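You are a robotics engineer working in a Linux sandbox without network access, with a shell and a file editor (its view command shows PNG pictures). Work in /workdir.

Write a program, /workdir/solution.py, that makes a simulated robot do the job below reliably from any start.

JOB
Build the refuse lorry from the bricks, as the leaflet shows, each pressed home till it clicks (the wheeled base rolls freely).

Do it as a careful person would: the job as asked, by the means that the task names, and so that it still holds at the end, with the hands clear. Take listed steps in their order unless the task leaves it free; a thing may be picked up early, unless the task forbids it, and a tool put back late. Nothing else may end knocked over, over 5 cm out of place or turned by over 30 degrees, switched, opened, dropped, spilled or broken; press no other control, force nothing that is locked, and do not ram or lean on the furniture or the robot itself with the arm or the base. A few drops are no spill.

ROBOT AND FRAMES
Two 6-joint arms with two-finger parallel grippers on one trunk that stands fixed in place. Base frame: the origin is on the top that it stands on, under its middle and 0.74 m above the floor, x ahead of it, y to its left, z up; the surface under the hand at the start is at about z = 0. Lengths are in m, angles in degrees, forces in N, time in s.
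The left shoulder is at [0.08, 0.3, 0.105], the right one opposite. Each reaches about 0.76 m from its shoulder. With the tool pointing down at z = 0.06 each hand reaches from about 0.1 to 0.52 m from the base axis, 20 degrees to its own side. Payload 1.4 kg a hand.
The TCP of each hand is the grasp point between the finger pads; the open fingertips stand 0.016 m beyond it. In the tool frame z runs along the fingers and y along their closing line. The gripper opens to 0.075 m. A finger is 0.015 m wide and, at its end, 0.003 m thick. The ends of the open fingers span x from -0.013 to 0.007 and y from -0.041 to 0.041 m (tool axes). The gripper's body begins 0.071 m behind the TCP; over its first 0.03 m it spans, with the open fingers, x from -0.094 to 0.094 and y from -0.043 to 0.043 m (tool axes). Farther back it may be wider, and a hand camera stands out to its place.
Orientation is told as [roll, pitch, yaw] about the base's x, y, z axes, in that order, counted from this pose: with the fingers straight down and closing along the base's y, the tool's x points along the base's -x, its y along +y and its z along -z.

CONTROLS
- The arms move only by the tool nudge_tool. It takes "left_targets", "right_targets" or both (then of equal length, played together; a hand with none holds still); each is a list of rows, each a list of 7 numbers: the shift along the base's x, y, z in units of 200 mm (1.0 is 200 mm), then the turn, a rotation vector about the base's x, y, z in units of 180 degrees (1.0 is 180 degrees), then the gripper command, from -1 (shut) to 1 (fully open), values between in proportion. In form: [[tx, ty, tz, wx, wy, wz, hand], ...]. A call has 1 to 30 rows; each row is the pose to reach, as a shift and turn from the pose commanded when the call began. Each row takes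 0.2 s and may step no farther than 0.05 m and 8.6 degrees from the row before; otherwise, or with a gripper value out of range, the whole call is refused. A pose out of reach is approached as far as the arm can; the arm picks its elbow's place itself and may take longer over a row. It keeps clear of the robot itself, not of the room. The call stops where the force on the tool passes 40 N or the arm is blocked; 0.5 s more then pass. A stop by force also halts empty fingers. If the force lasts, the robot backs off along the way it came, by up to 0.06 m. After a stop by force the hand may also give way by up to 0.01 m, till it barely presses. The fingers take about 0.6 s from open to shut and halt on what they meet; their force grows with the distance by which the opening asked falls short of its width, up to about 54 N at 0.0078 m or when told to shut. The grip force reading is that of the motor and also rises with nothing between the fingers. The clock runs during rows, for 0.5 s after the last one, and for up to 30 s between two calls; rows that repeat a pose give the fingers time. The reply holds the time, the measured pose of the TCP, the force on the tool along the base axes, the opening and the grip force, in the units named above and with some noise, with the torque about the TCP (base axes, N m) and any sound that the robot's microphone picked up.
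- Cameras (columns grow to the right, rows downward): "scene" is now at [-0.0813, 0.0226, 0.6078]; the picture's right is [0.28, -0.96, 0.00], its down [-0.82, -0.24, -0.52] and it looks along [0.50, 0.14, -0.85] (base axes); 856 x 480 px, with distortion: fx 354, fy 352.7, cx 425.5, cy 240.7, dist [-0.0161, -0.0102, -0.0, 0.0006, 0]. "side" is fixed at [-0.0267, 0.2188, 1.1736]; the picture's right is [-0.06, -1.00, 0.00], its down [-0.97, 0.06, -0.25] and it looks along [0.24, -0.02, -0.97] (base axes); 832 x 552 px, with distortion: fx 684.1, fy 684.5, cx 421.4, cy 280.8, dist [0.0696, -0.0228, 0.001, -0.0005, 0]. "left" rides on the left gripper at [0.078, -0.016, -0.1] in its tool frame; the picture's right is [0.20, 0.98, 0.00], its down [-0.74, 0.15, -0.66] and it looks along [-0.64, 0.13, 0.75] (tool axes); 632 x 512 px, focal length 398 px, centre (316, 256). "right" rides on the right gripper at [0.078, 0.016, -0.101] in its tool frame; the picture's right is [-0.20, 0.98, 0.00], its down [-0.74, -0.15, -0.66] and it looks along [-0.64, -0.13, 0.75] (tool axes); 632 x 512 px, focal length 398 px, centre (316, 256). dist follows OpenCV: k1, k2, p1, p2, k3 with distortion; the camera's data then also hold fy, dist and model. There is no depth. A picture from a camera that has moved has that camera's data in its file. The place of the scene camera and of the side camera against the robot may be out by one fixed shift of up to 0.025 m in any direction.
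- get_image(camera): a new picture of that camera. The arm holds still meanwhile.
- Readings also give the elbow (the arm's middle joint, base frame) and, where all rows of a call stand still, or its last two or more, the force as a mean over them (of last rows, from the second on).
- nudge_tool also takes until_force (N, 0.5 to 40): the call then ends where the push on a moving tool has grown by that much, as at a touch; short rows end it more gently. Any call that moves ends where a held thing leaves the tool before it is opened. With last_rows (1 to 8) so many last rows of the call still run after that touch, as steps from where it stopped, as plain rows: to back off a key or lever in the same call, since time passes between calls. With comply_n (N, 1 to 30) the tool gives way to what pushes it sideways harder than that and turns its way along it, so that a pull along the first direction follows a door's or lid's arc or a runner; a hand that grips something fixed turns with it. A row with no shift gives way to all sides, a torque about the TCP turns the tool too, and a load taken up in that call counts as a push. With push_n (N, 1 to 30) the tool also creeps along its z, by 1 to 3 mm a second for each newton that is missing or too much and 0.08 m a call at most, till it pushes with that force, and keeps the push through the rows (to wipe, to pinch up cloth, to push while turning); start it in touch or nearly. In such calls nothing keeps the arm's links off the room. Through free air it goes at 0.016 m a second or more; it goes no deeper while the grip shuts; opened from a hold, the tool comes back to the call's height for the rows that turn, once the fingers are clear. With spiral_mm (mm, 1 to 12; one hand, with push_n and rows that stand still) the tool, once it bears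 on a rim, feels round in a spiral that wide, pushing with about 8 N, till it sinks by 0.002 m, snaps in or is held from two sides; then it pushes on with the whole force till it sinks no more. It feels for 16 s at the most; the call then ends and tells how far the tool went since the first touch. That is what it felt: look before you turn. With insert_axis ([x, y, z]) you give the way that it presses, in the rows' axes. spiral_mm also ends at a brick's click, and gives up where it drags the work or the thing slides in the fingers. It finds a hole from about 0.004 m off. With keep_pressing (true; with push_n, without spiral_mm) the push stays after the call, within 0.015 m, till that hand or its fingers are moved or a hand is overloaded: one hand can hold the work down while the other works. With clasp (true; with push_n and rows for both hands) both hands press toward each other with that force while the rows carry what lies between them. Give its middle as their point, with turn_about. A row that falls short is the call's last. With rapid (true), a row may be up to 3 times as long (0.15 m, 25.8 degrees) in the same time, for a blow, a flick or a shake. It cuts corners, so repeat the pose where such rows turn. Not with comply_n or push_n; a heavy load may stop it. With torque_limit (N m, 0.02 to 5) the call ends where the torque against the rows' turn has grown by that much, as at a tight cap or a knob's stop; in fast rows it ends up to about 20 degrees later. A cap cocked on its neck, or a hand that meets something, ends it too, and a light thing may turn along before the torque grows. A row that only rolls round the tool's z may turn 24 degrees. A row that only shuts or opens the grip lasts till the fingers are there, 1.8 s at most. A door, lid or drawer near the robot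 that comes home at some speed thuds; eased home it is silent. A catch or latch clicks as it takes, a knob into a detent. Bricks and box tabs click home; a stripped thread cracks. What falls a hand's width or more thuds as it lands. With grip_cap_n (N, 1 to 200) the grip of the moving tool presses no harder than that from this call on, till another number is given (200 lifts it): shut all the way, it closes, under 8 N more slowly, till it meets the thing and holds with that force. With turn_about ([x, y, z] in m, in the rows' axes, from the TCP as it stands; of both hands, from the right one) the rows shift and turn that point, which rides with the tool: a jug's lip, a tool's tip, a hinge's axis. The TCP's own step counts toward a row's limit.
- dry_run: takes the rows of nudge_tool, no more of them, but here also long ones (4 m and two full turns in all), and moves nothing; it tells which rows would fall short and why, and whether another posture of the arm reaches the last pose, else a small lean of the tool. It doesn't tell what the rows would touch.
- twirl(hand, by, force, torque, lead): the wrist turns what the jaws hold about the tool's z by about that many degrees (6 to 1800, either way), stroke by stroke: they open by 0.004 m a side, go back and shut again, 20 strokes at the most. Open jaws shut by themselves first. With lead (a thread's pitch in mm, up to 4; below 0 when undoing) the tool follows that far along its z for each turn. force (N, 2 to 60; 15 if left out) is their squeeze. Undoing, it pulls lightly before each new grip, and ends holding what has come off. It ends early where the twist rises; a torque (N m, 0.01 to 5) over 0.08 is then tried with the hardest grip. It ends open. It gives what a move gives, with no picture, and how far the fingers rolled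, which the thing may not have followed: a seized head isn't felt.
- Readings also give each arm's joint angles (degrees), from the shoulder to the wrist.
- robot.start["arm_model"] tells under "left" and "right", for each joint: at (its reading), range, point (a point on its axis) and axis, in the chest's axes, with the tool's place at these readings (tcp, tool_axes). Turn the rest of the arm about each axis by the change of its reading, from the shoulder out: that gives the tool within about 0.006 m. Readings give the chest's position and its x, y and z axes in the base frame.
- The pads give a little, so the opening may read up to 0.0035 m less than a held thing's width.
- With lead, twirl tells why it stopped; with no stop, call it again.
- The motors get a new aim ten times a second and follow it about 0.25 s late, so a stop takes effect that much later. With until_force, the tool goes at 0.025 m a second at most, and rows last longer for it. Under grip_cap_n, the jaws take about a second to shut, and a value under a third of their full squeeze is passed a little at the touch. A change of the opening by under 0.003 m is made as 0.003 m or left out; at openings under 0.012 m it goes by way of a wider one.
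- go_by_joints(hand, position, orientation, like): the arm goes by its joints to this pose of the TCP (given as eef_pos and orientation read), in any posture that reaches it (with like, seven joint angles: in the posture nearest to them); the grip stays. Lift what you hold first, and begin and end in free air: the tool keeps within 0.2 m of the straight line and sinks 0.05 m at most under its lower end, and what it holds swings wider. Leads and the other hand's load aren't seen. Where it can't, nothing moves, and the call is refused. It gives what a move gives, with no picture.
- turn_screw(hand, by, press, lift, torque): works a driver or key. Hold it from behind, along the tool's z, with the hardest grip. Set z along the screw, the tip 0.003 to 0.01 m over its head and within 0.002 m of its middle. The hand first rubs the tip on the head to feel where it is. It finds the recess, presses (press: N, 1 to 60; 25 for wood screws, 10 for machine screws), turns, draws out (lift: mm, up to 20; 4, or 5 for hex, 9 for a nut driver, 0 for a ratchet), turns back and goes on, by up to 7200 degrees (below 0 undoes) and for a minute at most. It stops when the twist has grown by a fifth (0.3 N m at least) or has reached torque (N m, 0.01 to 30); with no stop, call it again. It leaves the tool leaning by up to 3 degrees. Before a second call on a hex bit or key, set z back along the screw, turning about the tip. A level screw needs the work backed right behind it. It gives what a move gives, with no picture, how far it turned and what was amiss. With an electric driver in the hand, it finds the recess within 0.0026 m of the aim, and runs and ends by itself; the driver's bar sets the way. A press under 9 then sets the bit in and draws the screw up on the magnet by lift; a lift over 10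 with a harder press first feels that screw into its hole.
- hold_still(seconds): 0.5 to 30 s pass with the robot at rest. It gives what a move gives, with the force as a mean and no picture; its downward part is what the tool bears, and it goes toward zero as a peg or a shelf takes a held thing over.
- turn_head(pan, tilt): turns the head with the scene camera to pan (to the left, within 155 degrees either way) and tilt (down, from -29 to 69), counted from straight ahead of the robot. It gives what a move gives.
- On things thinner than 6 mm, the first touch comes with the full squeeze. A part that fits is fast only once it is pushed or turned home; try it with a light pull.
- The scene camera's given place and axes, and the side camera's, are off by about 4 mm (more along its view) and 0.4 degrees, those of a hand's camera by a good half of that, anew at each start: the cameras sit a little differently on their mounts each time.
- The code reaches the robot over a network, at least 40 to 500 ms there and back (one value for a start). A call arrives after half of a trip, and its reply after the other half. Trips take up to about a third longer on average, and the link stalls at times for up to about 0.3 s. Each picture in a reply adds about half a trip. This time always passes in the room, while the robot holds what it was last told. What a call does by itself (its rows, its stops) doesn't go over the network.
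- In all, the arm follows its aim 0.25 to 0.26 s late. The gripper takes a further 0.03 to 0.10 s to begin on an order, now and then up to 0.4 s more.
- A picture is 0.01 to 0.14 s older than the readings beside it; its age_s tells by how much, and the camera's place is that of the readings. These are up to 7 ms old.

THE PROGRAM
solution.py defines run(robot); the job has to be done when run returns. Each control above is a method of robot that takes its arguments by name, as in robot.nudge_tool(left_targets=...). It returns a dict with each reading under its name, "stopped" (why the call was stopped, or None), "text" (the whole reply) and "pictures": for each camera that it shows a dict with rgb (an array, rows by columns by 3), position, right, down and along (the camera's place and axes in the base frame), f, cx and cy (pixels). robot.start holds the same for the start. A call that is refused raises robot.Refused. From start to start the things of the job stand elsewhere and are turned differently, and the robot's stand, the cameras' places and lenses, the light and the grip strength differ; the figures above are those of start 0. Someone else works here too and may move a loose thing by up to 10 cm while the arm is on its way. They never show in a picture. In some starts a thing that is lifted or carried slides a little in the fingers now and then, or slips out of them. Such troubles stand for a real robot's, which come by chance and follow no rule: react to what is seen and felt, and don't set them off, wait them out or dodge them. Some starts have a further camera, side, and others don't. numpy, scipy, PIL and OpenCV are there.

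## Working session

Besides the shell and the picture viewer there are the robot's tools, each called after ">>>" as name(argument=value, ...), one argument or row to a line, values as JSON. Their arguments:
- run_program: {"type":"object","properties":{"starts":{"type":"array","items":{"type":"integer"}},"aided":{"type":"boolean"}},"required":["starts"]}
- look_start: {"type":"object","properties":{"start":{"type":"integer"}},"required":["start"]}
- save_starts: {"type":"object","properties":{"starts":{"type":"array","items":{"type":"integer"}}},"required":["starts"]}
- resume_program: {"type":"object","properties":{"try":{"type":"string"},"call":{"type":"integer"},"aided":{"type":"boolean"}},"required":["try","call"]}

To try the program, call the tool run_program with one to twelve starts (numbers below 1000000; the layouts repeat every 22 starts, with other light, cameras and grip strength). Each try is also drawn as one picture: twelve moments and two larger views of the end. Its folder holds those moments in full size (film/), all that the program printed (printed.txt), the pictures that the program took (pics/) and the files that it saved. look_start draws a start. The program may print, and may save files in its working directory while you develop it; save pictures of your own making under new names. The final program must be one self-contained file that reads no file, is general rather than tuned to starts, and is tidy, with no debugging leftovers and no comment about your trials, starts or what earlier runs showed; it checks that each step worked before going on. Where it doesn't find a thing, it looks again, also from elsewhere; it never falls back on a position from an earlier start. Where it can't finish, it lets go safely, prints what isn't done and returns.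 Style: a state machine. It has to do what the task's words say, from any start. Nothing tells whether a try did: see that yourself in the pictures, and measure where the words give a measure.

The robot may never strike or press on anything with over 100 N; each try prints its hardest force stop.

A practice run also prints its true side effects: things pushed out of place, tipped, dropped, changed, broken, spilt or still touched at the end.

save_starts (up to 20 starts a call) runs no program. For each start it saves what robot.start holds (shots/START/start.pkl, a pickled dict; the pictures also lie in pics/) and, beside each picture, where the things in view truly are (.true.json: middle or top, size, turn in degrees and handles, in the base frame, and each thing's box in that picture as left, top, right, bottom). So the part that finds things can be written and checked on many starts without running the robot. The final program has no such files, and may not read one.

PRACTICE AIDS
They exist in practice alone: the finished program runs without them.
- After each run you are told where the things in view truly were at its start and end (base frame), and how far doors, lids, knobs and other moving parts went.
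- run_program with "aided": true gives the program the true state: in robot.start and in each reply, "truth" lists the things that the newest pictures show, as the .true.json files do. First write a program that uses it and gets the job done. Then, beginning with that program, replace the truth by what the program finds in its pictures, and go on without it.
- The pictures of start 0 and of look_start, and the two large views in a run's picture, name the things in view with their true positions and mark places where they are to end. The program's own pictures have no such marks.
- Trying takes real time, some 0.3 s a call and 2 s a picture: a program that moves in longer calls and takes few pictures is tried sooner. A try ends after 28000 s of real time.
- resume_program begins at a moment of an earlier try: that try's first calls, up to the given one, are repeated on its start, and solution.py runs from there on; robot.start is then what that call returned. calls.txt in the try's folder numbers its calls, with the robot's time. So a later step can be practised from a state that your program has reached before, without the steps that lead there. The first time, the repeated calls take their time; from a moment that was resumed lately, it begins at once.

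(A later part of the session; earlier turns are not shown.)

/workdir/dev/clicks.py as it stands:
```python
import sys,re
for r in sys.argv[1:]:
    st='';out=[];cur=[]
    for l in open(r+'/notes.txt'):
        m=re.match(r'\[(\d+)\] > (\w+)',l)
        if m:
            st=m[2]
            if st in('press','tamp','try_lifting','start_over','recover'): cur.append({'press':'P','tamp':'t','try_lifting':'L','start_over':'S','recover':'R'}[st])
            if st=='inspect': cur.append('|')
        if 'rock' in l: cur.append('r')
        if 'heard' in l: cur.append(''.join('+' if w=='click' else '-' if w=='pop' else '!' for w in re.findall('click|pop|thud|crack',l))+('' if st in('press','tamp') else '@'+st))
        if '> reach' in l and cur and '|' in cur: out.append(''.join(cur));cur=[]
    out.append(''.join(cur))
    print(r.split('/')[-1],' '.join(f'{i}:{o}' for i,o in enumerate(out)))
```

>>> run_program(
  starts=[100,101,102,103,104,105,106,107,108,109,110,111],
)

```text
start 100: the program ran to its end; ended at 1816 s after 1058 calls; force stops 0; side effects: none; picture: runs/046_start100/film.png
truly, at the start (base frame, m): dark grey wheeled base middle [0.314, -0.135, 0.018], turned 73.0 degrees; green two-by-four brick middle [0.164, 0.086, 0.012], turned -136.0 degrees; green two-by-four brick middle [0.36, -0.485, 0.012], turned -32.0 degrees; black two-by-four building plate middle [0.425, -0.191, 0.005], turned -56.0 degrees; black two-by-four building plate middle [0.183, -0.416, 0.005], turned -85.0 degrees; orange two-by-four brick middle [0.379, 0.024, 0.012], turned -42.0 degrees; white two-by-four building plate middle [0.085, 0.106, 0.005], turned -65.0 degrees; white two-by-four building plate middle [0.261, 0.025, 0.005], turned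 -66.0 degrees; green two-by-four brick middle [0.208, 0.377, 0.012], turned -80.0 degrees; green two-by-four brick middle [0.361, 0.32, 0.012], turned -4.0 degrees; green two-by-four sloped brick middle [0.365, -0.384, 0.012], turned 92.0 degrees; green two-by-four brick middle [0.279, -0.272, 0.012], turned 98.0 degrees; orange one-by-four brick middle [0.434, 0.118, 0.012], turned 9.0 degrees; orange one-by-four brick middle [0.354, 0.205, 0.012], turned -76.0 degrees; white one-by-four window frame middle [0.239, 0.137, 0.021], turned 85.0 degrees; grey two-by-four building tile middle [0.518, 0.186, 0.003], turned -27.0 degrees
truly, at the end (base frame, m): dark grey wheeled base middle [0.303, -0.129, 0.018], turned 138.0 degrees; green two-by-four brick middle [0.292, -0.141, 0.069], turned 138.0 degrees; green two-by-four brick middle [0.314, -0.117, 0.044], turned 138.0 degrees; black two-by-four building plate middle [0.339, -0.161, 0.037], turned 48.0 degrees; black two-by-four building plate middle [0.268, -0.096, 0.037], turned 48.0 degrees; orange two-by-four brick middle [0.339, -0.161, 0.05], turned 48.0 degrees; white two-by-four building plate middle [0.291, -0.118, 0.057], turned 48.0 degrees; white two-by-four building plate middle [0.315, -0.14, 0.057], turned -132.0 degrees; green two-by-four brick middle [0.315, -0.14, 0.089], turned 48.0 degrees; green two-by-four brick middle [0.314, -0.117, 0.069], turned -42.0 degrees; green two-by-four sloped brick middle [0.291, -0.118, 0.089], turned 138.0 degrees; green two-by-four brick middle [0.292, -0.141, 0.044], turned 138.0 degrees; orange one-by-four brick middle [0.333, -0.156, 0.069], turned 48.0 degrees; orange one-by-four brick middle [0.333, -0.156, 0.089], turned 48.0 degrees; white one-by-four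 window frame middle [0.344, -0.166, 0.079], turned -133.0 degrees; grey two-by-four building tile middle [0.315, -0.14, 0.099], turned 48.0 degrees
[313] descend: the white plate is not where it was
placed 20 clicks 20 calls 1058 cpu 67

start 101: the program ran to its end; ended at 1873 s after 1195 calls; force stops 0; side effects: none; picture: runs/046_start101/film.png
truly, at the start (base frame, m): dark grey wheeled base middle [0.326, 0.237, 0.018], turned -82.0 degrees; green two-by-four brick middle [0.091, 0.578, 0.012], turned 30.0 degrees; green two-by-four brick middle [0.206, 0.304, 0.012], turned 97.0 degrees; black two-by-four building plate middle [0.429, -0.018, 0.005], turned -152.0 degrees; black two-by-four building plate middle [0.377, -0.136, 0.005], turned -142.0 degrees; orange two-by-four brick middle [0.345, -0.236, 0.012], turned 171.0 degrees; white two-by-four building plate middle [0.591, 0.62, 0.005], turned 91.0 degrees; white two-by-four building plate middle [0.252, 0.397, 0.005], turned -13.0 degrees; green two-by-four brick middle [0.189, 0.588, 0.012], turned 152.0 degrees; green two-by-four brick middle [0.527, 0.536, 0.012], turned -42.0 degrees; green two-by-four sloped brick middle [0.136, 0.037, 0.012], turned 64.0 degrees; green two-by-four brick middle [0.219, 0.166, 0.012], turned 16.0 degrees; orange one-by-four brick middle [0.158, 0.455, 0.012], turned 51.0 degrees; orange one-by-four brick middle [0.299, 0.527, 0.012], turned 116.0 degrees; white one-by-four window frame middle [0.273, 0.618, 0.021], turned -174.0 degrees; grey two-by-four building tile middle [0.409, 0.477, 0.003], turned -6.0 degrees
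truly, at the end (base frame, m): dark grey wheeled base middle [0.358, 0.259, 0.018], turned -101.0 degrees; green two-by-four brick middle [0.343, 0.262, 0.069], turned -101.0 degrees; green two-by-four brick middle [0.374, 0.256, 0.069], turned -101.0 degrees; black two-by-four building plate middle [0.368, 0.306, 0.037], turned -11.0 degrees; black two-by-four building plate middle [0.349, 0.212, 0.037], turned 169.0 degrees; orange two-by-four brick middle [0.349, 0.212, 0.05], turned 169.0 degrees; white two-by-four building plate middle [0.361, 0.275, 0.057], turned -11.0 degrees; white two-by-four building plate middle [0.355, 0.243, 0.057], turned 169.0 degrees; green two-by-four brick middle [0.374, 0.256, 0.044], turned 79.0 degrees; green two-by-four brick middle [0.355, 0.243, 0.089], turned 169.0 degrees; green two-by-four sloped brick middle [0.361, 0.275, 0.089], turned 79.0 degrees; green two-by-four brick middle [0.343, 0.262, 0.044], turned 79.0 degrees; orange one-by-four brick middle [0.35, 0.22, 0.089], turned 169.0 degrees; orange one-by-four brick middle [0.35, 0.22, 0.069], turned -11.0 degrees; white one-by-four window frame middle [0.347, 0.204, 0.079], turned -11.0 degrees; grey two-by-four building tile middle [0.355, 0.243, 0.1], turned 169.0 degrees
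[729] bring: the orange 1x4 brick sits badly in the fingers
[1195] Not sure: 1 of the parts built in gave no click.
placed 20 clicks 19 calls 1195 cpu 60

start 102: the program ran to its end; ended at 1574 s after 846 calls; force stops 0; side effects: none; picture: runs/046_start102/film.png
truly, at the start (base frame, m): dark grey wheeled base middle [0.371, 0.271, 0.018], turned -131.0 degrees; green two-by-four brick middle [0.605, 0.546, 0.012], turned 131.0 degrees; green two-by-four brick middle [0.307, 0.144, 0.012], turned 164.0 degrees; black two-by-four building plate middle [0.389, -0.091, 0.005], turned -67.0 degrees; black two-by-four building plate middle [0.435, -0.213, 0.005], turned 26.0 degrees; orange two-by-four brick middle [0.25, 0.47, 0.012], turned -143.0 degrees; white two-by-four building plate middle [0.223, 0.661, 0.005], turned -19.0 degrees; white two-by-four building plate middle [0.46, 0.601, 0.005], turned 64.0 degrees; green two-by-four brick middle [0.43, 0.439, 0.012], turned -41.0 degrees; green two-by-four brick middle [0.231, 0.757, 0.012], turned 65.0 degrees; green two-by-four sloped brick middle [0.233, 0.042, 0.012], turned -170.0 degrees; green two-by-four brick middle [0.469, 0.012, 0.012], turned -125.0 degrees; orange one-by-four brick middle [0.355, 0.575, 0.012], turned 177.0 degrees; orange one-by-four brick middle [0.141, 0.255, 0.012], turned 114.0 degrees; white one-by-four window frame middle [0.382, 0.737, 0.021], turned -134.0 degrees; grey two-by-four building tile middle [0.217, 0.538, 0.003], turned 8.0 degrees
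truly, at the end (base frame, m): dark grey wheeled base middle [0.356, 0.28, 0.018], turned -96.0 degrees; green two-by-four brick middle [0.354, 0.264, 0.089], turned -7.0 degrees; green two-by-four brick middle [0.34, 0.282, 0.044], turned -96.0 degrees; black two-by-four building plate middle [0.361, 0.328, 0.037], turned 174.0 degrees; black two-by-four building plate middle [0.351, 0.233, 0.037], turned -6.0 degrees; orange two-by-four brick middle [0.351, 0.233, 0.05], turned -6.0 degrees; white two-by-four building plate middle [0.354, 0.264, 0.057], turned 174.0 degrees; white two-by-four building plate middle [0.358, 0.296, 0.057], turned -6.0 degrees; green two-by-four brick middle [0.372, 0.279, 0.044], turned -96.0 degrees; green two-by-four brick middle [0.372, 0.279, 0.069], turned -96.0 degrees; green two-by-four sloped brick middle [0.358, 0.296, 0.089], turned 84.0 degrees; green two-by-four brick middle [0.34, 0.282, 0.069], turned -96.0 degrees; orange one-by-four brick middle [0.352, 0.241, 0.069], turned -6.0 degrees; orange one-by-four brick middle [0.352, 0.241, 0.089], turned 173.0 degrees; white one-by-four window frame middle [0.35, 0.225, 0.079], turned -6.0 degrees; grey two-by-four building tile middle [0.354, 0.264, 0.099], turned 173.0 degrees
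[470] descend: the fingers did not get down beside the green 2x4 brick
placed 20 clicks 20 calls 846 cpu 51

start 103: the program ran to its end; ended at 1661 s after 1059 calls; force stops 0; side effects: none; picture: runs/046_start103/film.png
truly, at the start (base frame, m): dark grey wheeled base middle [0.294, -0.088, 0.018], turned -76.0 degrees; green two-by-four brick middle [0.611, 0.204, 0.012], turned -71.0 degrees; green two-by-four brick middle [0.451, -0.175, 0.012], turned 95.0 degrees; black two-by-four building plate middle [0.209, -0.239, 0.005], turned -172.0 degrees; black two-by-four building plate middle [0.46, -0.454, 0.005], turned -9.0 degrees; orange two-by-four brick middle [0.285, -0.394, 0.012], turned -143.0 degrees; white two-by-four building plate middle [0.107, -0.029, 0.005], turned -71.0 degrees; white two-by-four building plate middle [0.157, 0.225, 0.005], turned -2.0 degrees; green two-by-four brick middle [0.423, 0.352, 0.012], turned -113.0 degrees; green two-by-four brick middle [0.243, 0.237, 0.012], turned 1.0 degrees; green two-by-four sloped brick middle [0.195, -0.46, 0.012], turned 125.0 degrees; green two-by-four brick middle [0.347, -0.309, 0.012], turned 167.0 degrees; orange one-by-four brick middle [0.19, -0.04, 0.012], turned 71.0 degrees; orange one-by-four brick middle [0.404, 0.086, 0.012], turned -28.0 degrees; white one-by-four window frame middle [0.202, 0.386, 0.021], turned -139.0 degrees; grey two-by-four building tile middle [0.415, 0.0, 0.003], turned -142.0 degrees
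truly, at the end (base frame, m): dark grey wheeled base middle [0.29, -0.079, 0.018], turned -59.0 degrees; green two-by-four brick middle [0.304, -0.071, 0.069], turned 121.0 degrees; green two-by-four brick middle [0.304, -0.071, 0.044], turned 121.0 degrees; black two-by-four building plate middle [0.266, -0.038, 0.037], turned -149.0 degrees; black two-by-four building plate middle [0.315, -0.12, 0.037], turned 31.0 degrees; orange two-by-four brick middle [0.315, -0.12, 0.05], turned -149.0 degrees; white two-by-four building plate middle [0.298, -0.093, 0.057], turned -149.0 degrees; white two-by-four building plate middle [0.282, -0.065, 0.057], turned -149.0 degrees; green two-by-four brick middle [0.299, -0.093, 0.089], turned 31.0 degrees; green two-by-four brick middle [0.277, -0.087, 0.069], turned -59.0 degrees; green two-by-four sloped brick middle [0.282, -0.065, 0.089], turned 121.0 degrees; green two-by-four brick middle [0.277, -0.087, 0.044], turned -59.0 degrees; orange one-by-four brick middle [0.311, -0.113, 0.069], turned -149.0 degrees; orange one-by-four brick middle [0.311, -0.113, 0.089], turned -149.0 degrees; white one-by-four window frame middle [0.319, -0.127, 0.079], turned 31.0 degrees; grey two-by-four building tile middle [0.299, -0.093, 0.099], turned 31.0 degrees
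[704] put_down: the left arm fell short: stopped in row 13 (left hand): the 
[705] The window frame has fallen.
[731] reach: the window frame is not where it was
placed 20 clicks 20 calls 1059 cpu 65

start 104: the program ran to its end; ended at 1800 s after 879 calls; force stops 3, the hardest at 49 N; side effects: none; picture: runs/046_start104/film.png
truly, at the start (base frame, m): dark grey wheeled base middle [0.338, 0.242, 0.018], turned -127.0 degrees; green two-by-four brick middle [0.465, 0.439, 0.012], turned -139.0 degrees; green two-by-four brick middle [0.355, -0.225, 0.012], turned 5.0 degrees; black two-by-four building plate middle [0.36, 0.015, 0.005], turned 35.0 degrees; black two-by-four building plate middle [0.114, 0.105, 0.005], turned 103.0 degrees; orange two-by-four brick middle [0.495, -0.179, 0.012], turned -116.0 degrees; white two-by-four building plate middle [0.474, 0.29, 0.005], turned -158.0 degrees; white two-by-four building plate middle [0.262, 0.447, 0.005], turned -74.0 degrees; green two-by-four brick middle [0.341, 0.618, 0.012], turned -176.0 degrees; green two-by-four brick middle [0.208, 0.759, 0.012], turned 148.0 degrees; green two-by-four sloped brick middle [0.06, -0.084, 0.012], turned 118.0 degrees; green two-by-four brick middle [0.193, -0.039, 0.012], turned 171.0 degrees; orange one-by-four brick middle [0.618, 0.654, 0.012], turned 95.0 degrees; orange one-by-four brick middle [0.217, 0.567, 0.012], turned -40.0 degrees; white one-by-four window frame middle [0.108, 0.399, 0.021], turned 78.0 degrees; grey two-by-four building tile middle [0.376, 0.405, 0.003], turned 60.0 degrees
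truly, at the end (base frame, m): dark grey wheeled base middle [0.326, 0.217, 0.018], turned -101.0 degrees; green two-by-four brick middle [0.31, 0.22, 0.044], turned 79.0 degrees; green two-by-four brick middle [0.342, 0.214, 0.069], turned 78.0 degrees; black two-by-four building plate middle [0.335, 0.264, 0.037], turned 169.0 degrees; black two-by-four building plate middle [0.316, 0.17, 0.037], turned 169.0 degrees; orange two-by-four brick middle [0.316, 0.17, 0.05], turned -11.0 degrees; white two-by-four building plate middle [0.323, 0.201, 0.057], turned -11.0 degrees; white two-by-four building plate middle [0.329, 0.233, 0.056], turned -11.0 degrees; green two-by-four brick middle [0.342, 0.214, 0.044], turned 79.0 degrees; green two-by-four brick middle [0.323, 0.201, 0.089], turned 169.0 degrees; green two-by-four sloped brick middle [0.329, 0.233, 0.089], turned 79.0 degrees; green two-by-four brick middle [0.31, 0.22, 0.069], turned -101.0 degrees; orange one-by-four brick middle [0.318, 0.178, 0.088], turned -11.0 degrees; orange one-by-four brick middle [0.318, 0.178, 0.069], turned 168.0 degrees; white one-by-four window frame middle [0.109, 0.399, 0.021], turned 78.0 degrees; grey two-by-four building tile middle [0.376, 0.405, 0.003], turned 60.0 degrees
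[373] reach: the white plate is not where it was
[748] drag: a pose is out of reach
[810] grip: the window frame is stuck fast
[819] descend: the left arm fell short: None
[832] grip: the window frame is stuck fast
[839] reach: the left arm has no free way
[846] drag: the left arm fell short: None
[853] descend: the left arm fell short: None
[859] reach: the left arm has no free way
[862] decide: no hand can get at the window frame
[879] Not sure: 1 of the parts built in gave no click.
placed 13 clicks 12 calls 879 cpu 61

start 105: the program ran to its end; ended at 1651 s after 1007 calls; force stops 0; side effects: none; picture: runs/046_start105/film.png
truly, at the start (base frame, m): dark grey wheeled base middle [0.375, 0.217, 0.018], turned 91.0 degrees; green two-by-four brick middle [0.475, 0.246, 0.012], turned 130.0 degrees; green two-by-four brick middle [0.487, 0.169, 0.012], turned 166.0 degrees; black two-by-four building plate middle [0.253, 0.034, 0.005], turned 136.0 degrees; black two-by-four building plate middle [0.201, -0.038, 0.005], turned 2.0 degrees; orange two-by-four brick middle [0.219, 0.153, 0.012], turned -76.0 degrees; white two-by-four building plate middle [0.605, 0.595, 0.005], turned -63.0 degrees; white two-by-four building plate middle [0.336, 0.448, 0.005], turned 18.0 degrees; green two-by-four brick middle [0.527, 0.488, 0.012], turned -97.0 degrees; green two-by-four brick middle [0.178, 0.322, 0.012], turned 178.0 degrees; green two-by-four sloped brick middle [0.093, 0.154, 0.012], turned -91.0 degrees; green two-by-four brick middle [0.282, -0.18, 0.012], turned -42.0 degrees; orange one-by-four brick middle [0.243, 0.28, 0.012], turned -79.0 degrees; orange one-by-four brick middle [0.148, 0.538, 0.012], turned 9.0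 degrees; white one-by-four window frame middle [0.274, 0.679, 0.021], turned -173.0 degrees; grey two-by-four building tile middle [0.382, 0.35, 0.003], turned 71.0 degrees
truly, at the end (base frame, m): dark grey wheeled base middle [0.358, 0.29, 0.018], turned 85.0 degrees; green two-by-four brick middle [0.374, 0.289, 0.044], turned 85.0 degrees; green two-by-four brick middle [0.342, 0.292, 0.044], turned 85.0 degrees; black two-by-four building plate middle [0.363, 0.338, 0.037], turned -5.0 degrees; black two-by-four building plate middle [0.354, 0.243, 0.037], turned -5.0 degrees; orange two-by-four brick middle [0.354, 0.243, 0.05], turned 175.0 degrees; white two-by-four building plate middle [0.36, 0.306, 0.057], turned -5.0 degrees; white two-by-four building plate middle [0.357, 0.274, 0.057], turned 175.0 degrees; green two-by-four brick middle [0.374, 0.289, 0.069], turned -95.0 degrees; green two-by-four brick middle [0.342, 0.292, 0.069], turned 85.0 degrees; green two-by-four sloped brick middle [0.36, 0.306, 0.089], turned 85.0 degrees; green two-by-four brick middle [0.357, 0.274, 0.089], turned -5.0 degrees; orange one-by-four brick middle [0.355, 0.251, 0.089], turned -5.0 degrees; orange one-by-four brick middle [0.355, 0.251, 0.069], turned 175.0 degrees; white one-by-four window frame middle [0.353, 0.235, 0.079], turned -5.0 degrees; grey two-by-four building tile middle [0.357, 0.274, 0.099], turned 175.0 degrees
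[173] bring: the black plate sits badly in the fingers
[504] descend: the left arm fell short: None
[511] reach: the left arm has no free way
placed 20 clicks 20 calls 1007 cpu 58

start 106: the program ran to its end; ended at 2433 s after 1222 calls; force stops 0; side effects: none; picture: runs/046_start106/film.png
truly, at the start (base frame, m): dark grey wheeled base middle [0.258, 0.106, 0.018], turned 115.0 degrees; green two-by-four brick middle [0.353, 0.358, 0.012], turned 131.0 degrees; green two-by-four brick middle [-0.022, -0.115, 0.012], turned 139.0 degrees; black two-by-four building plate middle [0.183, -0.287, 0.005], turned -24.0 degrees; black two-by-four building plate middle [0.268, -0.167, 0.005], turned 85.0 degrees; orange two-by-four brick middle [0.351, -0.027, 0.012], turned 41.0 degrees; white two-by-four building plate middle [0.365, 0.266, 0.005], turned -180.0 degrees; white two-by-four building plate middle [0.196, 0.316, 0.005], turned -155.0 degrees; green two-by-four brick middle [0.472, 0.498, 0.012], turned 48.0 degrees; green two-by-four brick middle [0.122, 0.057, 0.012], turned -173.0 degrees; green two-by-four sloped brick middle [0.105, -0.137, 0.012], turned 128.0 degrees; green two-by-four brick middle [0.461, -0.24, 0.012], turned 34.0 degrees; orange one-by-four brick middle [0.266, 0.481, 0.012], turned -43.0 degrees; orange one-by-four brick middle [0.375, 0.13, 0.012], turned 68.0 degrees; white one-by-four window frame middle [0.432, 0.368, 0.021], turned 99.0 degrees; grey two-by-four building tile middle [0.505, 0.385, 0.003], turned -106.0 degrees
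truly, at the end (base frame, m): dark grey wheeled base middle [0.311, 0.138, 0.018], turned 53.0 degrees; green two-by-four brick middle [0.298, 0.147, 0.044], turned 53.0 degrees; green two-by-four brick middle [0.301, 0.125, 0.089], turned 143.0 degrees; black two-by-four building plate middle [0.282, 0.099, 0.037], turned -37.0 degrees; black two-by-four building plate middle [0.339, 0.177, 0.037], turned -36.0 degrees; orange two-by-four brick middle [0.282, 0.099, 0.05], turned 143.0 degrees; white two-by-four building plate middle [0.301, 0.125, 0.057], turned -37.0 degrees; white two-by-four building plate middle [0.32, 0.151, 0.057], turned -37.0 degrees; green two-by-four brick middle [0.324, 0.128, 0.044], turned -126.0 degrees; green two-by-four brick middle [0.324, 0.128, 0.069], turned -127.0 degrees; green two-by-four sloped brick middle [0.32, 0.151, 0.089], turned 53.0 degrees; green two-by-four brick middle [0.298, 0.147, 0.069], turned -127.0 degrees; orange one-by-four brick middle [0.287, 0.106, 0.089], turned 144.0 degrees; orange one-by-four brick middle [0.287, 0.106, 0.069], turned -36.0 degrees; white one-by-four window frame middle [0.277, 0.093, 0.079], turned 144.0 degrees; grey two-by-four building tile middle [0.301, 0.125, 0.099], turned 143.0 degrees
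[43] study_base: the right arm has no free way
[43] reach: the right arm has no free way
[80] reach: the green 2x4 brick is not where it was
[1222] Not sure: 1 of the parts built in gave no click.
placed 20 clicks 19 calls 1222 cpu 65

start 107: the program ran to its end; ended at 2093 s after 1325 calls; force stops 0; side effects: none; picture: runs/046_start107/film.png
truly, at the start (base frame, m): dark grey wheeled base middle [0.32, -0.024, 0.018], turned 33.0 degrees; green two-by-four brick middle [0.289, 0.303, 0.012], turned -103.0 degrees; green two-by-four brick middle [0.178, -0.036, 0.012], turned 139.0 degrees; black two-by-four building plate middle [0.231, -0.302, 0.005], turned -87.0 degrees; black two-by-four building plate middle [0.433, -0.273, 0.005], turned 92.0 degrees; orange two-by-four brick middle [0.115, -0.477, 0.012], turned -121.0 degrees; white two-by-four building plate middle [0.189, 0.05, 0.005], turned -179.0 degrees; white two-by-four building plate middle [0.216, 0.184, 0.005], turned 88.0 degrees; green two-by-four brick middle [0.168, 0.258, 0.012], turned 10.0 degrees; green two-by-four brick middle [0.404, 0.153, 0.012], turned -172.0 degrees; green two-by-four sloped brick middle [0.146, -0.263, 0.012], turned 161.0 degrees; green two-by-four brick middle [0.302, -0.507, 0.012], turned 38.0 degrees; orange one-by-four brick middle [0.536, 0.258, 0.012], turned 17.0 degrees; orange one-by-four brick middle [0.434, 0.079, 0.012], turned -166.0 degrees; white one-by-four window frame middle [0.394, 0.284, 0.021], turned -69.0 degrees; grey two-by-four building tile middle [0.073, 0.113, 0.003], turned 62.0 degrees
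truly, at the end (base frame, m): dark grey wheeled base middle [0.327, -0.123, 0.018], turned -59.0 degrees; green two-by-four brick middle [0.335, -0.136, 0.089], turned 31.0 degrees; green two-by-four brick middle [0.313, -0.131, 0.044], turned 121.0 degrees; black two-by-four building plate middle [0.352, -0.164, 0.037], turned 31.0 degrees; black two-by-four building plate middle [0.303, -0.081, 0.037], turned 31.0 degrees; orange two-by-four brick middle [0.352, -0.164, 0.05], turned -149.0 degrees; white two-by-four building plate middle [0.335, -0.136, 0.057], turned 31.0 degrees; white two-by-four building plate middle [0.319, -0.109, 0.057], turned 31.0 degrees; green two-by-four brick middle [0.341, -0.114, 0.069], turned -59.0 degrees; green two-by-four brick middle [0.314, -0.131, 0.069], turned 121.0 degrees; green two-by-four sloped brick middle [0.319, -0.109, 0.089], turned 121.0 degrees; green two-by-four brick middle [0.341, -0.114, 0.044], turned 121.0 degrees; orange one-by-four brick middle [0.348, -0.157, 0.089], turned 31.0 degrees; orange one-by-four brick middle [0.348, -0.157, 0.069], turned 31.0 degrees; white one-by-four window frame middle [0.356, -0.171, 0.079], turned 31.0 degrees; grey two-by-four building tile middle [0.335, -0.136, 0.1], turned 31.0 degrees
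[534] reach: the right arm has no free way
[539] reach: the right arm fell short: None
[756] bring: the orange 1x4 brick sits badly in the fingers
[913] reach: the left arm has no free way
[919] reach: the left arm has no free way
[928] descend: the left arm fell short: None
[943] put_down: there is no room for the grey tile
[1100] bring: the blue 2x2 brick sits badly in the fingers
[1325] Not sure: 2 of the parts built in gave no click.
placed 20 clicks 18 calls 1325 cpu 77

start 108: the program ran to its end; ended at 1790 s after 1008 calls; force stops 0; side effects: none; picture: runs/046_start108/film.png
truly, at the start (base frame, m): dark grey wheeled base middle [0.397, 0.307, 0.018], turned 150.0 degrees; green two-by-four brick middle [0.259, 0.398, 0.012], turned 81.0 degrees; green two-by-four brick middle [0.439, 0.169, 0.012], turned 121.0 degrees; black two-by-four building plate middle [0.333, 0.115, 0.005], turned -74.0 degrees; black two-by-four building plate middle [0.108, 0.0, 0.005], turned 127.0 degrees; orange two-by-four brick middle [0.387, -0.253, 0.012], turned -103.0 degrees; white two-by-four building plate middle [0.212, 0.564, 0.005], turned -48.0 degrees; white two-by-four building plate middle [0.487, 0.437, 0.005], turned -85.0 degrees; green two-by-four brick middle [0.482, 0.691, 0.012], turned -89.0 degrees; green two-by-four brick middle [0.162, 0.447, 0.012], turned 0.0 degrees; green two-by-four sloped brick middle [0.447, 0.059, 0.012], turned -172.0 degrees; green two-by-four brick middle [0.332, -0.003, 0.012], turned 148.0 degrees; orange one-by-four brick middle [0.15, 0.655, 0.012], turned 89.0 degrees; orange one-by-four brick middle [0.491, 0.556, 0.012], turned -72.0 degrees; white one-by-four window frame middle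 [0.352, 0.531, 0.021], turned -64.0 degrees; grey two-by-four building tile middle [0.171, 0.282, 0.003], turned 168.0 degrees
truly, at the end (base frame, m): dark grey wheeled base middle [0.377, 0.296, 0.018], turned 102.0 degrees; green two-by-four brick middle [0.393, 0.3, 0.069], turned -77.0 degrees; green two-by-four brick middle [0.361, 0.293, 0.044], turned 102.0 degrees; black two-by-four building plate middle [0.367, 0.343, 0.037], turned 12.0 degrees; black two-by-four building plate middle [0.387, 0.25, 0.037], turned 13.0 degrees; orange two-by-four brick middle [0.387, 0.25, 0.05], turned 13.0 degrees; white two-by-four building plate middle [0.38, 0.281, 0.057], turned -167.0 degrees; white two-by-four building plate middle [0.374, 0.312, 0.057], turned -167.0 degrees; green two-by-four brick middle [0.381, 0.281, 0.089], turned 13.0 degrees; green two-by-four brick middle [0.393, 0.3, 0.044], turned -77.0 degrees; green two-by-four sloped brick middle [0.374, 0.312, 0.089], turned 102.0 degrees; green two-by-four brick middle [0.361, 0.293, 0.069], turned -77.0 degrees; orange one-by-four brick middle [0.386, 0.257, 0.069], turned -167.0 degrees; orange one-by-four brick middle [0.386, 0.257, 0.089], turned -167.0 degrees; white one-by-four window frame middle [0.389, 0.242, 0.079], turned -168.0 degrees; grey two-by-four building tile middle [0.381, 0.281, 0.099], turned -167.0 degrees
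[187] descend: the black plate is not where it was
[393] put_down: the left arm fell short: stopped in row 8 (left hand): the h
[394] The green 2x4 brick has fallen.
[502] bring: the left arm fell short: stopped in row 11 (left hand): the hel
[503] The green 2x4 brick has fallen.
[711] descend: the fingers did not get down beside the grey tile
[789] bring: the left arm fell short: stopped in row 8 (left hand): the held
[790] The orange plate has fallen.
[878] reach: the blue 2x2 brick is not where it was
[890] descend: the way to the blue 2x2 brick is no longer free
placed 20 clicks 20 calls 1008 cpu 58

start 109: the program ran to its end; ended at 1599 s after 1100 calls; force stops 0; side effects: none; picture: runs/046_start109/film.png
truly, at the start (base frame, m): dark grey wheeled base middle [0.412, 0.217, 0.018], turned -106.0 degrees; green two-by-four brick middle [0.46, 0.343, 0.012], turned -69.0 degrees; green two-by-four brick middle [0.224, -0.185, 0.012], turned -103.0 degrees; black two-by-four building plate middle [0.514, 0.187, 0.005], turned -85.0 degrees; black two-by-four building plate middle [0.21, 0.125, 0.005], turned 136.0 degrees; orange two-by-four brick middle [0.481, -0.001, 0.012], turned 98.0 degrees; white two-by-four building plate middle [0.627, 0.633, 0.005], turned 164.0 degrees; white two-by-four building plate middle [0.299, 0.34, 0.005], turned -44.0 degrees; green two-by-four brick middle [0.402, 0.712, 0.012], turned 18.0 degrees; green two-by-four brick middle [0.501, 0.526, 0.012], turned 51.0 degrees; green two-by-four sloped brick middle [0.381, -0.155, 0.012], turned 171.0 degrees; green two-by-four brick middle [0.378, 0.037, 0.012], turned 60.0 degrees; orange one-by-four brick middle [0.427, 0.464, 0.012],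 turned -71.0 degrees; orange one-by-four brick middle [0.275, 0.213, 0.012], turned 63.0 degrees; white one-by-four window frame middle [0.323, 0.729, 0.021], turned 121.0 degrees; grey two-by-four building tile middle [0.276, 0.425, 0.003], turned -35.0 degrees
truly, at the end (base frame, m): dark grey wheeled base middle [0.416, 0.221, 0.018], turned -106.0 degrees; green two-by-four brick middle [0.401, 0.225, 0.044], turned -106.0 degrees; green two-by-four brick middle [0.432, 0.217, 0.069], turned 74.0 degrees; black two-by-four building plate middle [0.429, 0.267, 0.037], turned -16.0 degrees; black two-by-four building plate middle [0.403, 0.175, 0.037], turned 164.0 degrees; orange two-by-four brick middle [0.403, 0.175, 0.05], turned 164.0 degrees; white two-by-four building plate middle [0.421, 0.236, 0.057], turned 164.0 degrees; white two-by-four building plate middle [0.412, 0.206, 0.057], turned 164.0 degrees; green two-by-four brick middle [0.412, 0.205, 0.089], turned 164.0 degrees; green two-by-four brick middle [0.401, 0.225, 0.069], turned -106.0 degrees; green two-by-four sloped brick middle [0.421, 0.236, 0.089], turned 74.0 degrees; green two-by-four brick middle [0.432, 0.217, 0.044], turned 74.0 degrees; orange one-by-four brick middle [0.405, 0.182, 0.069], turned 164.0 degrees; orange one-by-four brick middle [0.405, 0.182, 0.089], turned 164.0 degrees; white one-by-four window frame middle [0.401, 0.167, 0.079], turned 164.0 degrees; grey two-by-four building tile middle [0.412, 0.205, 0.099], turned 164.0 degrees
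placed 20 clicks 20 calls 1100 cpu 59

start 110: the program ran to its end; ended at 2004 s after 1170 calls; force stops 0; side effects: none; picture: runs/046_start110/film.png
truly, at the start (base frame, m): dark grey wheeled base middle [0.351, 0.19, 0.018], turned 114.0 degrees; green two-by-four brick middle [0.255, 0.603, 0.012], turned -91.0 degrees; green two-by-four brick middle [0.35, 0.018, 0.012], turned -77.0 degrees; black two-by-four building plate middle [0.113, -0.093, 0.005], turned 135.0 degrees; black two-by-four building plate middle [0.42, -0.242, 0.005], turned 108.0 degrees; orange two-by-four brick middle [0.206, 0.135, 0.012], turned 98.0 degrees; white two-by-four building plate middle [0.195, 0.364, 0.005], turned -78.0 degrees; white two-by-four building plate middle [0.387, 0.694, 0.005], turned 111.0 degrees; green two-by-four brick middle [0.462, 0.745, 0.012], turned 119.0 degrees; green two-by-four brick middle [0.476, 0.385, 0.012], turned 104.0 degrees; green two-by-four sloped brick middle [0.48, 0.112, 0.012], turned -131.0 degrees; green two-by-four brick middle [0.07, 0.169, 0.012], turned 23.0 degrees; orange one-by-four brick middle [0.496, 0.55, 0.012], turned 103.0 degrees; orange one-by-four brick middle [0.127, 0.642, 0.012], turned -109.0 degrees; white one-by-four window frame middle [0.322, 0.515, 0.021], turned -163.0 degrees; grey two-by-four building tile middle [0.493, 0.196, 0.003], turned 122.0 degrees
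truly, at the end (base frame, m): dark grey wheeled base middle [0.345, 0.2, 0.018], turned 73.0 degrees; green two-by-four brick middle [0.361, 0.195, 0.044], turned -107.0 degrees; green two-by-four brick middle [0.33, 0.205, 0.044], turned -107.0 degrees; black two-by-four building plate middle [0.359, 0.246, 0.037], turned -17.0 degrees; black two-by-four building plate middle [0.331, 0.154, 0.037], turned 163.0 degrees; orange two-by-four brick middle [0.331, 0.154, 0.05], turned 163.0 degrees; white two-by-four building plate middle [0.341, 0.185, 0.057], turned -17.0 degrees; white two-by-four building plate middle [0.35, 0.215, 0.057], turned -17.0 degrees; green two-by-four brick middle [0.361, 0.195, 0.069], turned 73.0 degrees; green two-by-four brick middle [0.33, 0.205, 0.069], turned -107.0 degrees; green two-by-four sloped brick middle [0.35, 0.215, 0.089], turned 73.0 degrees; green two-by-four brick middle [0.341, 0.185, 0.089], turned -17.0 degrees; orange one-by-four brick middle [0.334, 0.162, 0.089], turned -17.0 degrees; orange one-by-four brick middle [0.334, 0.162, 0.069], turned -17.0 degrees; white one-by-four window frame middle [0.329, 0.147, 0.079], turned -17.0 degrees; grey two-by-four building tile middle [0.341, 0.185, 0.099], turned 163.0 degrees
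[440] descend: the left arm fell short: None
[447] reach: the left arm has no free way
[453] reach: the left arm has no free way
placed 20 clicks 20 calls 1170 cpu 61

start 111: the program ran to its end; ended at 1784 s after 1145 calls; force stops 0; side effects: none; picture: runs/046_start111/film.png
truly, at the start (base frame, m): dark grey wheeled base middle [0.312, 0.204, 0.018], turned -79.0 degrees; green two-by-four brick middle [0.472, 0.394, 0.012], turned 81.0 degrees; green two-by-four brick middle [0.368, -0.266, 0.012], turned -136.0 degrees; black two-by-four building plate middle [0.497, -0.07, 0.005], turned 36.0 degrees; black two-by-four building plate middle [0.334, -0.006, 0.005], turned 175.0 degrees; orange two-by-four brick middle [0.439, 0.04, 0.012], turned -11.0 degrees; white two-by-four building plate middle [0.66, 0.659, 0.005], turned 67.0 degrees; white two-by-four building plate middle [0.321, 0.693, 0.005], turned 170.0 degrees; green two-by-four brick middle [0.416, 0.67, 0.012], turned 62.0 degrees; green two-by-four brick middle [0.189, 0.637, 0.012], turned -4.0 degrees; green two-by-four sloped brick middle [0.223, -0.148, 0.012], turned 93.0 degrees; green two-by-four brick middle [0.131, -0.052, 0.012], turned -127.0 degrees; orange one-by-four brick middle [0.184, 0.358, 0.012], turned -43.0 degrees; orange one-by-four brick middle [0.58, 0.57, 0.012], turned -118.0 degrees; white one-by-four window frame middle [0.409, 0.34, 0.021], turned -120.0 degrees; grey two-by-four building tile middle [0.28, 0.382, 0.003], turned 155.0 degrees
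truly, at the end (base frame, m): dark grey wheeled base middle [0.355, 0.251, 0.018], turned -108.0 degrees; green two-by-four brick middle [0.37, 0.246, 0.044], turned -108.0 degrees; green two-by-four brick middle [0.35, 0.235, 0.089], turned -18.0 degrees; black two-by-four building plate middle [0.34, 0.205, 0.037], turned -18.0 degrees; black two-by-four building plate middle [0.369, 0.296, 0.037], turned -18.0 degrees; orange two-by-four brick middle [0.34, 0.205, 0.05], turned 162.0 degrees; white two-by-four building plate middle [0.36, 0.266, 0.057], turned -18.0 degrees; white two-by-four building plate middle [0.35, 0.235, 0.057], turned 162.0 degrees; green two-by-four brick middle [0.37, 0.246, 0.069], turned -108.0 degrees; green two-by-four brick middle [0.34, 0.256, 0.044], turned -108.0 degrees; green two-by-four sloped brick middle [0.36, 0.266, 0.089], turned 72.0 degrees; green two-by-four brick middle [0.34, 0.256, 0.069], turned -108.0 degrees; orange one-by-four brick middle [0.342, 0.212, 0.069], turned -18.0 degrees; orange one-by-four brick middle [0.342, 0.212, 0.089], turned -18.0 degrees; white one-by-four window frame middle [0.338, 0.197, 0.079], turned -18.0 degrees; grey two-by-four building tile middle [0.35, 0.235, 0.099], turned -18.0 degrees
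[153] descend: the black plate is not where it was
[279] grip: the orange 2x4 brick does not show in the hand
[280] The orange 2x4 brick has fallen.
[455] grip: the green 2x4 brick does not show in the hand
[456] The green 2x4 brick has fallen.
placed 20 clicks 20 calls 1145 cpu 63
```

```bash
cd /workdir && sed -i 's/if .heard. in l: cur/if "heard" in l and "!!" not in l: cur/' dev/clicks.py && python3 dev/clicks.py runs/046_* | cut -c1-330
```

```text
046_start100 0:P|t+ 1:P+| 2:P+| 3:P|tt+ 4:P+| 5:RP+| 6:P|t+ 7:P|t+ 8:P|t+ 9:P+| 10:P+| 11:P+| 12:P+| 13:PLPLP+| 14:P+| 15:P+| 16:P+-|t+ 17:P+| 18:PLP+| 19:-@gript+P+|
046_start101 0:P|t+ 1:P+| 2:P+| 3:P|tt+ 4:P|t+ 5:P|tt+-+ 6:P+| 7:P+| 8:P+| 9:P|t+ 10:P|tttttttt 11:P+| 12:RP+| 13:P|tt+ 14:P+| 15:P|tt+ 16:P+| 17:P+| 18:P+| 19:P|t+ttttttttt
046_start102 0:P+| 1:P+| 2:P+| 3:P+| 4:P+| 5:P+| 6:P+| 7:P|t+ 8:P+| 9:P|t+-+ 10:RP+| 11:P+| 12:P+| 13:P+| 14:P+| 15:P+| 16:P+| 17:P+| 18:P+| 19:P+|
046_start103 0:P+| 1:P+| 2:P+| 3:P+| 4:P+| 5:P+@release| 6:P|tt+ 7:P|t+ 8:P|t+ 9:P|t+ 10:P+| 11:P+| 12:P+| 13:RRP+| 14:P+| 15:P+| 16:P+| 17:P+| 18:P+| 19:P+|
046_start104 0:P+| 1:P+| 2:P+| 3:P+| 4:P+| 5:P+| 6:RP+| 7:P+| 8:P|t+ 9:P|tt+ 10:P|tttttttt 11:P+| 12:RP+| 13:RRRRRRRRR
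046_start105 0:P+| 1:P+| 2:RP+| 3:P+| 4:P+| 5:P|t+ 6:P+| 7:P|tt+ 8:P|t+ 9:RRP|tt+ 10:P|tt+ 11:P+| 12:P+| 13:P+| 14:P|tt+ 15:P+| 16:P+| 17:P+| 18:P+| 19:P|t+
046_start106 0:RRRP+| 1:P+| 2:P+| 3:P|t+ 4:P+| 5:P|tt+ 6:P+| 7:P|tt+ 8:P+| 9:P|t+ 10:P|tt-tttttt 11:P+| 12:P+| 13:P+| 14:P++| 15:P|tt+ 16:P+| 17:P+| 18:P+| 19:P+|tttttttttt
046_start107 0:P+| 1:P+| 2:P+| 3:P|tt+ 4:P|tt+ 5:P|t+-+ 6:P+| 7:P+| 8:P+| 9:RRP|t+ 10:P|tt-tttttt 11:RP+| 12:P+| 13:P|tt+ 14:RRRRP+| 15:P+| 16:P+| 17:RP+| 18:P+| 19:P+-|t+ttttttttt
046_start108 0:P+| 1:P+| 2:P|tt+ 3:RP+| 4:P+| 5:P+| 6:P+| 7:P+| 8:RP+| 9:P|t+ 10:RP|tt+ 11:P+| 12:P+| 13:P+| 14:RP+| 15:!@bringRP+| 16:P+-|t+ 17:RRP+| 18:P+| 19:P+|
046_start109 0:P+| 1:P+| 2:P+| 3:P+| 4:P+| 5:P|tttttttt 6:P+| 7:P|t+ 8:P++| 9:P|t+ 10:P+| 11:P+| 12:P+| 13:PLPLP+| 14:P|tt+ 15:P+| 16:P+| 17:P+| 18:P+| 19:P+|
046_start110 0:P+| 1:P+| 2:P|tt+ 3:P+| 4:P+| 5:P+| 6:P+| 7:P|tt+ 8:RRRRP+| 9:P|tt+ 10:P|tt+ 11:P|t+ 12:P+| 13:P+| 14:P|tttttttttt 15:P+| 16:P+| 17:P+| 18:P+| 19:P+|ttttttt+
046_start111 0:P+| 1:P+| 2:RP+| 3:P|tt+ 4:RP+| 5:P|tt+ 6:P+| 7:RP|tt+ 8:P+| 9:P|t+ 10:P|tt+ 11:P|tt+ 12:P|tt+ 13:P+| 14:P|tt+ 15:P+| 16:P+| 17:P+| 18:P+| 19:P|t+
```

```bash
cd /workdir && for s in 101 107 110; do echo == $s; awk '/Step 6: the green sloped/{f=1} f{print} /> reach.*1x4/{if(f)exit}' runs/046_start$s/notes.txt | awk '/> press/{g=1} g{print}' | grep -v "decide\|inspect\|release" | head -24 | cut -c1-170; done
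```

```text
== 101
[590] > press 38
[592]   at [ 0.1  0.1  3.4 -1.4 -0.7 -0.1] (0.86, 0.39, 0.85, 0.73)
[593]   lean 25 10 [-0.4 -0.1 22.9] [ 0.02 -0.66  1.13 -1.18 -0.35  0.09]
[593]   sank 5.7
[594]   lean 35 10 [-0.7 -0.1 29.4] [-0.02 -0.27  1.9  -1.75 -0.45  0.09]
[594]   sank 10.9
[595]   lean 39 10 [-0.6  0.3 32.1] [-0.05 -0.36  2.1  -1.97 -0.53  0.03]
[595]   sank 11.4
[597]   at [ 0.2  0.1  0.4 -0.9 -0.7  0. ] (0.86, 0.4, 0.83, 0.61)
[601] ## Step 6: the green 2x4 brick is in its place.
[601] > tamp 39
[606]   tamp [  8.  24. 116.] [-0.7  0.6 -6.8 -0.2 -0.  -0.1] (0.77, 0.64) 1
[608]   lean 24 10 [-0.9 -1.2 22.5] [-0.12 -0.26 -0.02  0.1  -0.2  -0.08]
[608]   sank 3.2
[609]   lean 34 10 [-1.2 -0.2 28.8] [-0.05  0.39  0.47 -0.16 -0.32 -0.09]
[609]   sank 8.7
[610]   lean 37 10 [-1.5 -0.4 31.8] [-0.08  0.51  0.45 -0.15 -0.33 -0.07]
[610]   sank 9.2
[610]   tamped [-2.   0.  10.5  3.1  0.1  0.1] 1
[612] > tamp 39
[616]   tamp [ 24. -24. 116.] [ 1.  -0.8 -4.5  0.4  0.1  0. ] (0.8, 0.65) 1
[618]   lean 24 10 [-0.4 -0.4 22.7] [ 0.   -0.43  0.31 -0.17  0.03  0.01]
[618]   sank 3.1
[619]   lean 33 10 [-0.8 -0.3 29.1] [-0.04  0.3   0.78 -0.37 -0.07  0.01]
== 107
[632] > press 48
[634]   at [ 0.1  0.1  3.7 -1.2 -0.8  0.1] (0.8, 0.42, 0.83, 0.73)
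[635]   lean 25 10 [-0.2  0.  22.5] [ 0.2  -0.73  1.09 -0.97 -0.34 -0.11]
[635]   sank 5.7
[636]   lean 36 10 [-1.6 -0.2 31. ] [ 0.16 -0.41  1.85 -1.56 -0.42 -0.06]
[636]   sank 10.7
[637]   lean 38 10 [-0.7 -0.1 33.1] [ 0.09 -0.43  1.79 -1.49 -0.51 -0.09]
[637]   sank 10.4
[639]   at [ 0.1  0.   0.4 -0.8 -0.7  0. ] (0.81, 0.42, 0.81, 0.61)
[643] ## Step 6: the green 2x4 brick is in its place.
[643] > tamp 49
[647]   tamp [  8.  24. 116.] [ 1.  -0.6 -6.2  0.1 -0.3 -0.3] (0.75, 0.78) 1
[649]   lean 24 10 [ 0.2  0.1 24.2] [ 0.01 -0.42  0.08  0.05 -0.31 -0.04]
[649]   sank 3.8
[650]   lean 32 10 [-1.1 -0.7 29.6] [ 0.14  0.13  0.43 -0.16 -0.49 -0.05]
[650]   sank 8.4
[651]   lean 34 10 [-1.4 -0.7 31.5] [ 0.07  0.21  0.39 -0.11 -0.5  -0.08]
[651]   sank 8.7
[651]   tamped [ 0.  -1.4  9.2  2.8 -0.4 -0.3] 1
[653] > tamp 49
[657]   tamp [ 24. -24. 116.] [ 1.2 -0.4 -5.2  0.3  0.1  0.1] (0.84, 0.5) 1
[659]    nudge_tool ['heard: pop']
[659]   lean 24 9 [-0.9 -0.5 24. ] [-0.01 -0.11 -0.1   0.29 -0.11 -0.08]
[659]   sank 3.6
== 110
[585] > press 40
[587]   at [ 0.2  0.1  3.3 -0.9 -0.9  0. ] (0.8, 0.39, 0.79, 0.74)
[588]   lean 25 10 [-0.7 -0.5 22.8] [ 0.03 -0.8   1.21 -1.31 -0.36  0.  ]
[588]   sank 5.4
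[589]   lean 35 10 [-0.7  0.4 29.1] [-0.05 -0.36  1.86 -1.7  -0.48  0.  ]
[589]   sank 10.3
[590]   lean 39 10 [-2.4 -0.3 32.9] [ 0.07 -0.39  2.04 -1.88 -0.57 -0.02]
[590]   sank 11.0
[592]   at [ 0.5  0.1  0.1 -0.5 -0.9  0. ] (0.78, 0.4, 0.74, 0.61)
[596] ## Step 6: the green 2x4 brick is in its place.
[596] > tamp 40
[600]   tamp [  8.  24. 116.] [ 0.4 -0.9 -7.9  0.1  0.  -0.1] (0.75, 0.68) 1
[602]   lean 24 10 [-1.   0.4 23.6] [-0.1  -0.33  0.04 -0.   -0.23 -0.09]
[602]   sank 3.2
[603]   lean 32 10 [-1.1  1.1 29.5] [-0.18  0.24  0.4  -0.04 -0.37  0.04]
[603]   sank 7.7
[604]   lean 35 10 [ 0.7  0.7 31.6] [-0.18  0.24  0.44 -0.08 -0.37  0.04]
[604]   sank 7.9
[604]   tamped [-1.3 -2.1  9.   3.2  0.6  0.1] 1
[606] > tamp 41
[611]   tamp [ 24. -24. 116.] [ 0.8 -0.1 -6.1  0.7  0.1 -0.1] (0.76, 0.67) 1
[613]    nudge_tool ['heard: click']
[613]   lean 24 11 [-1.  -0.1 24. ] [-0.05 -0.22  0.07  0.05 -0.03 -0.06]
[613]   sank 3.3
```

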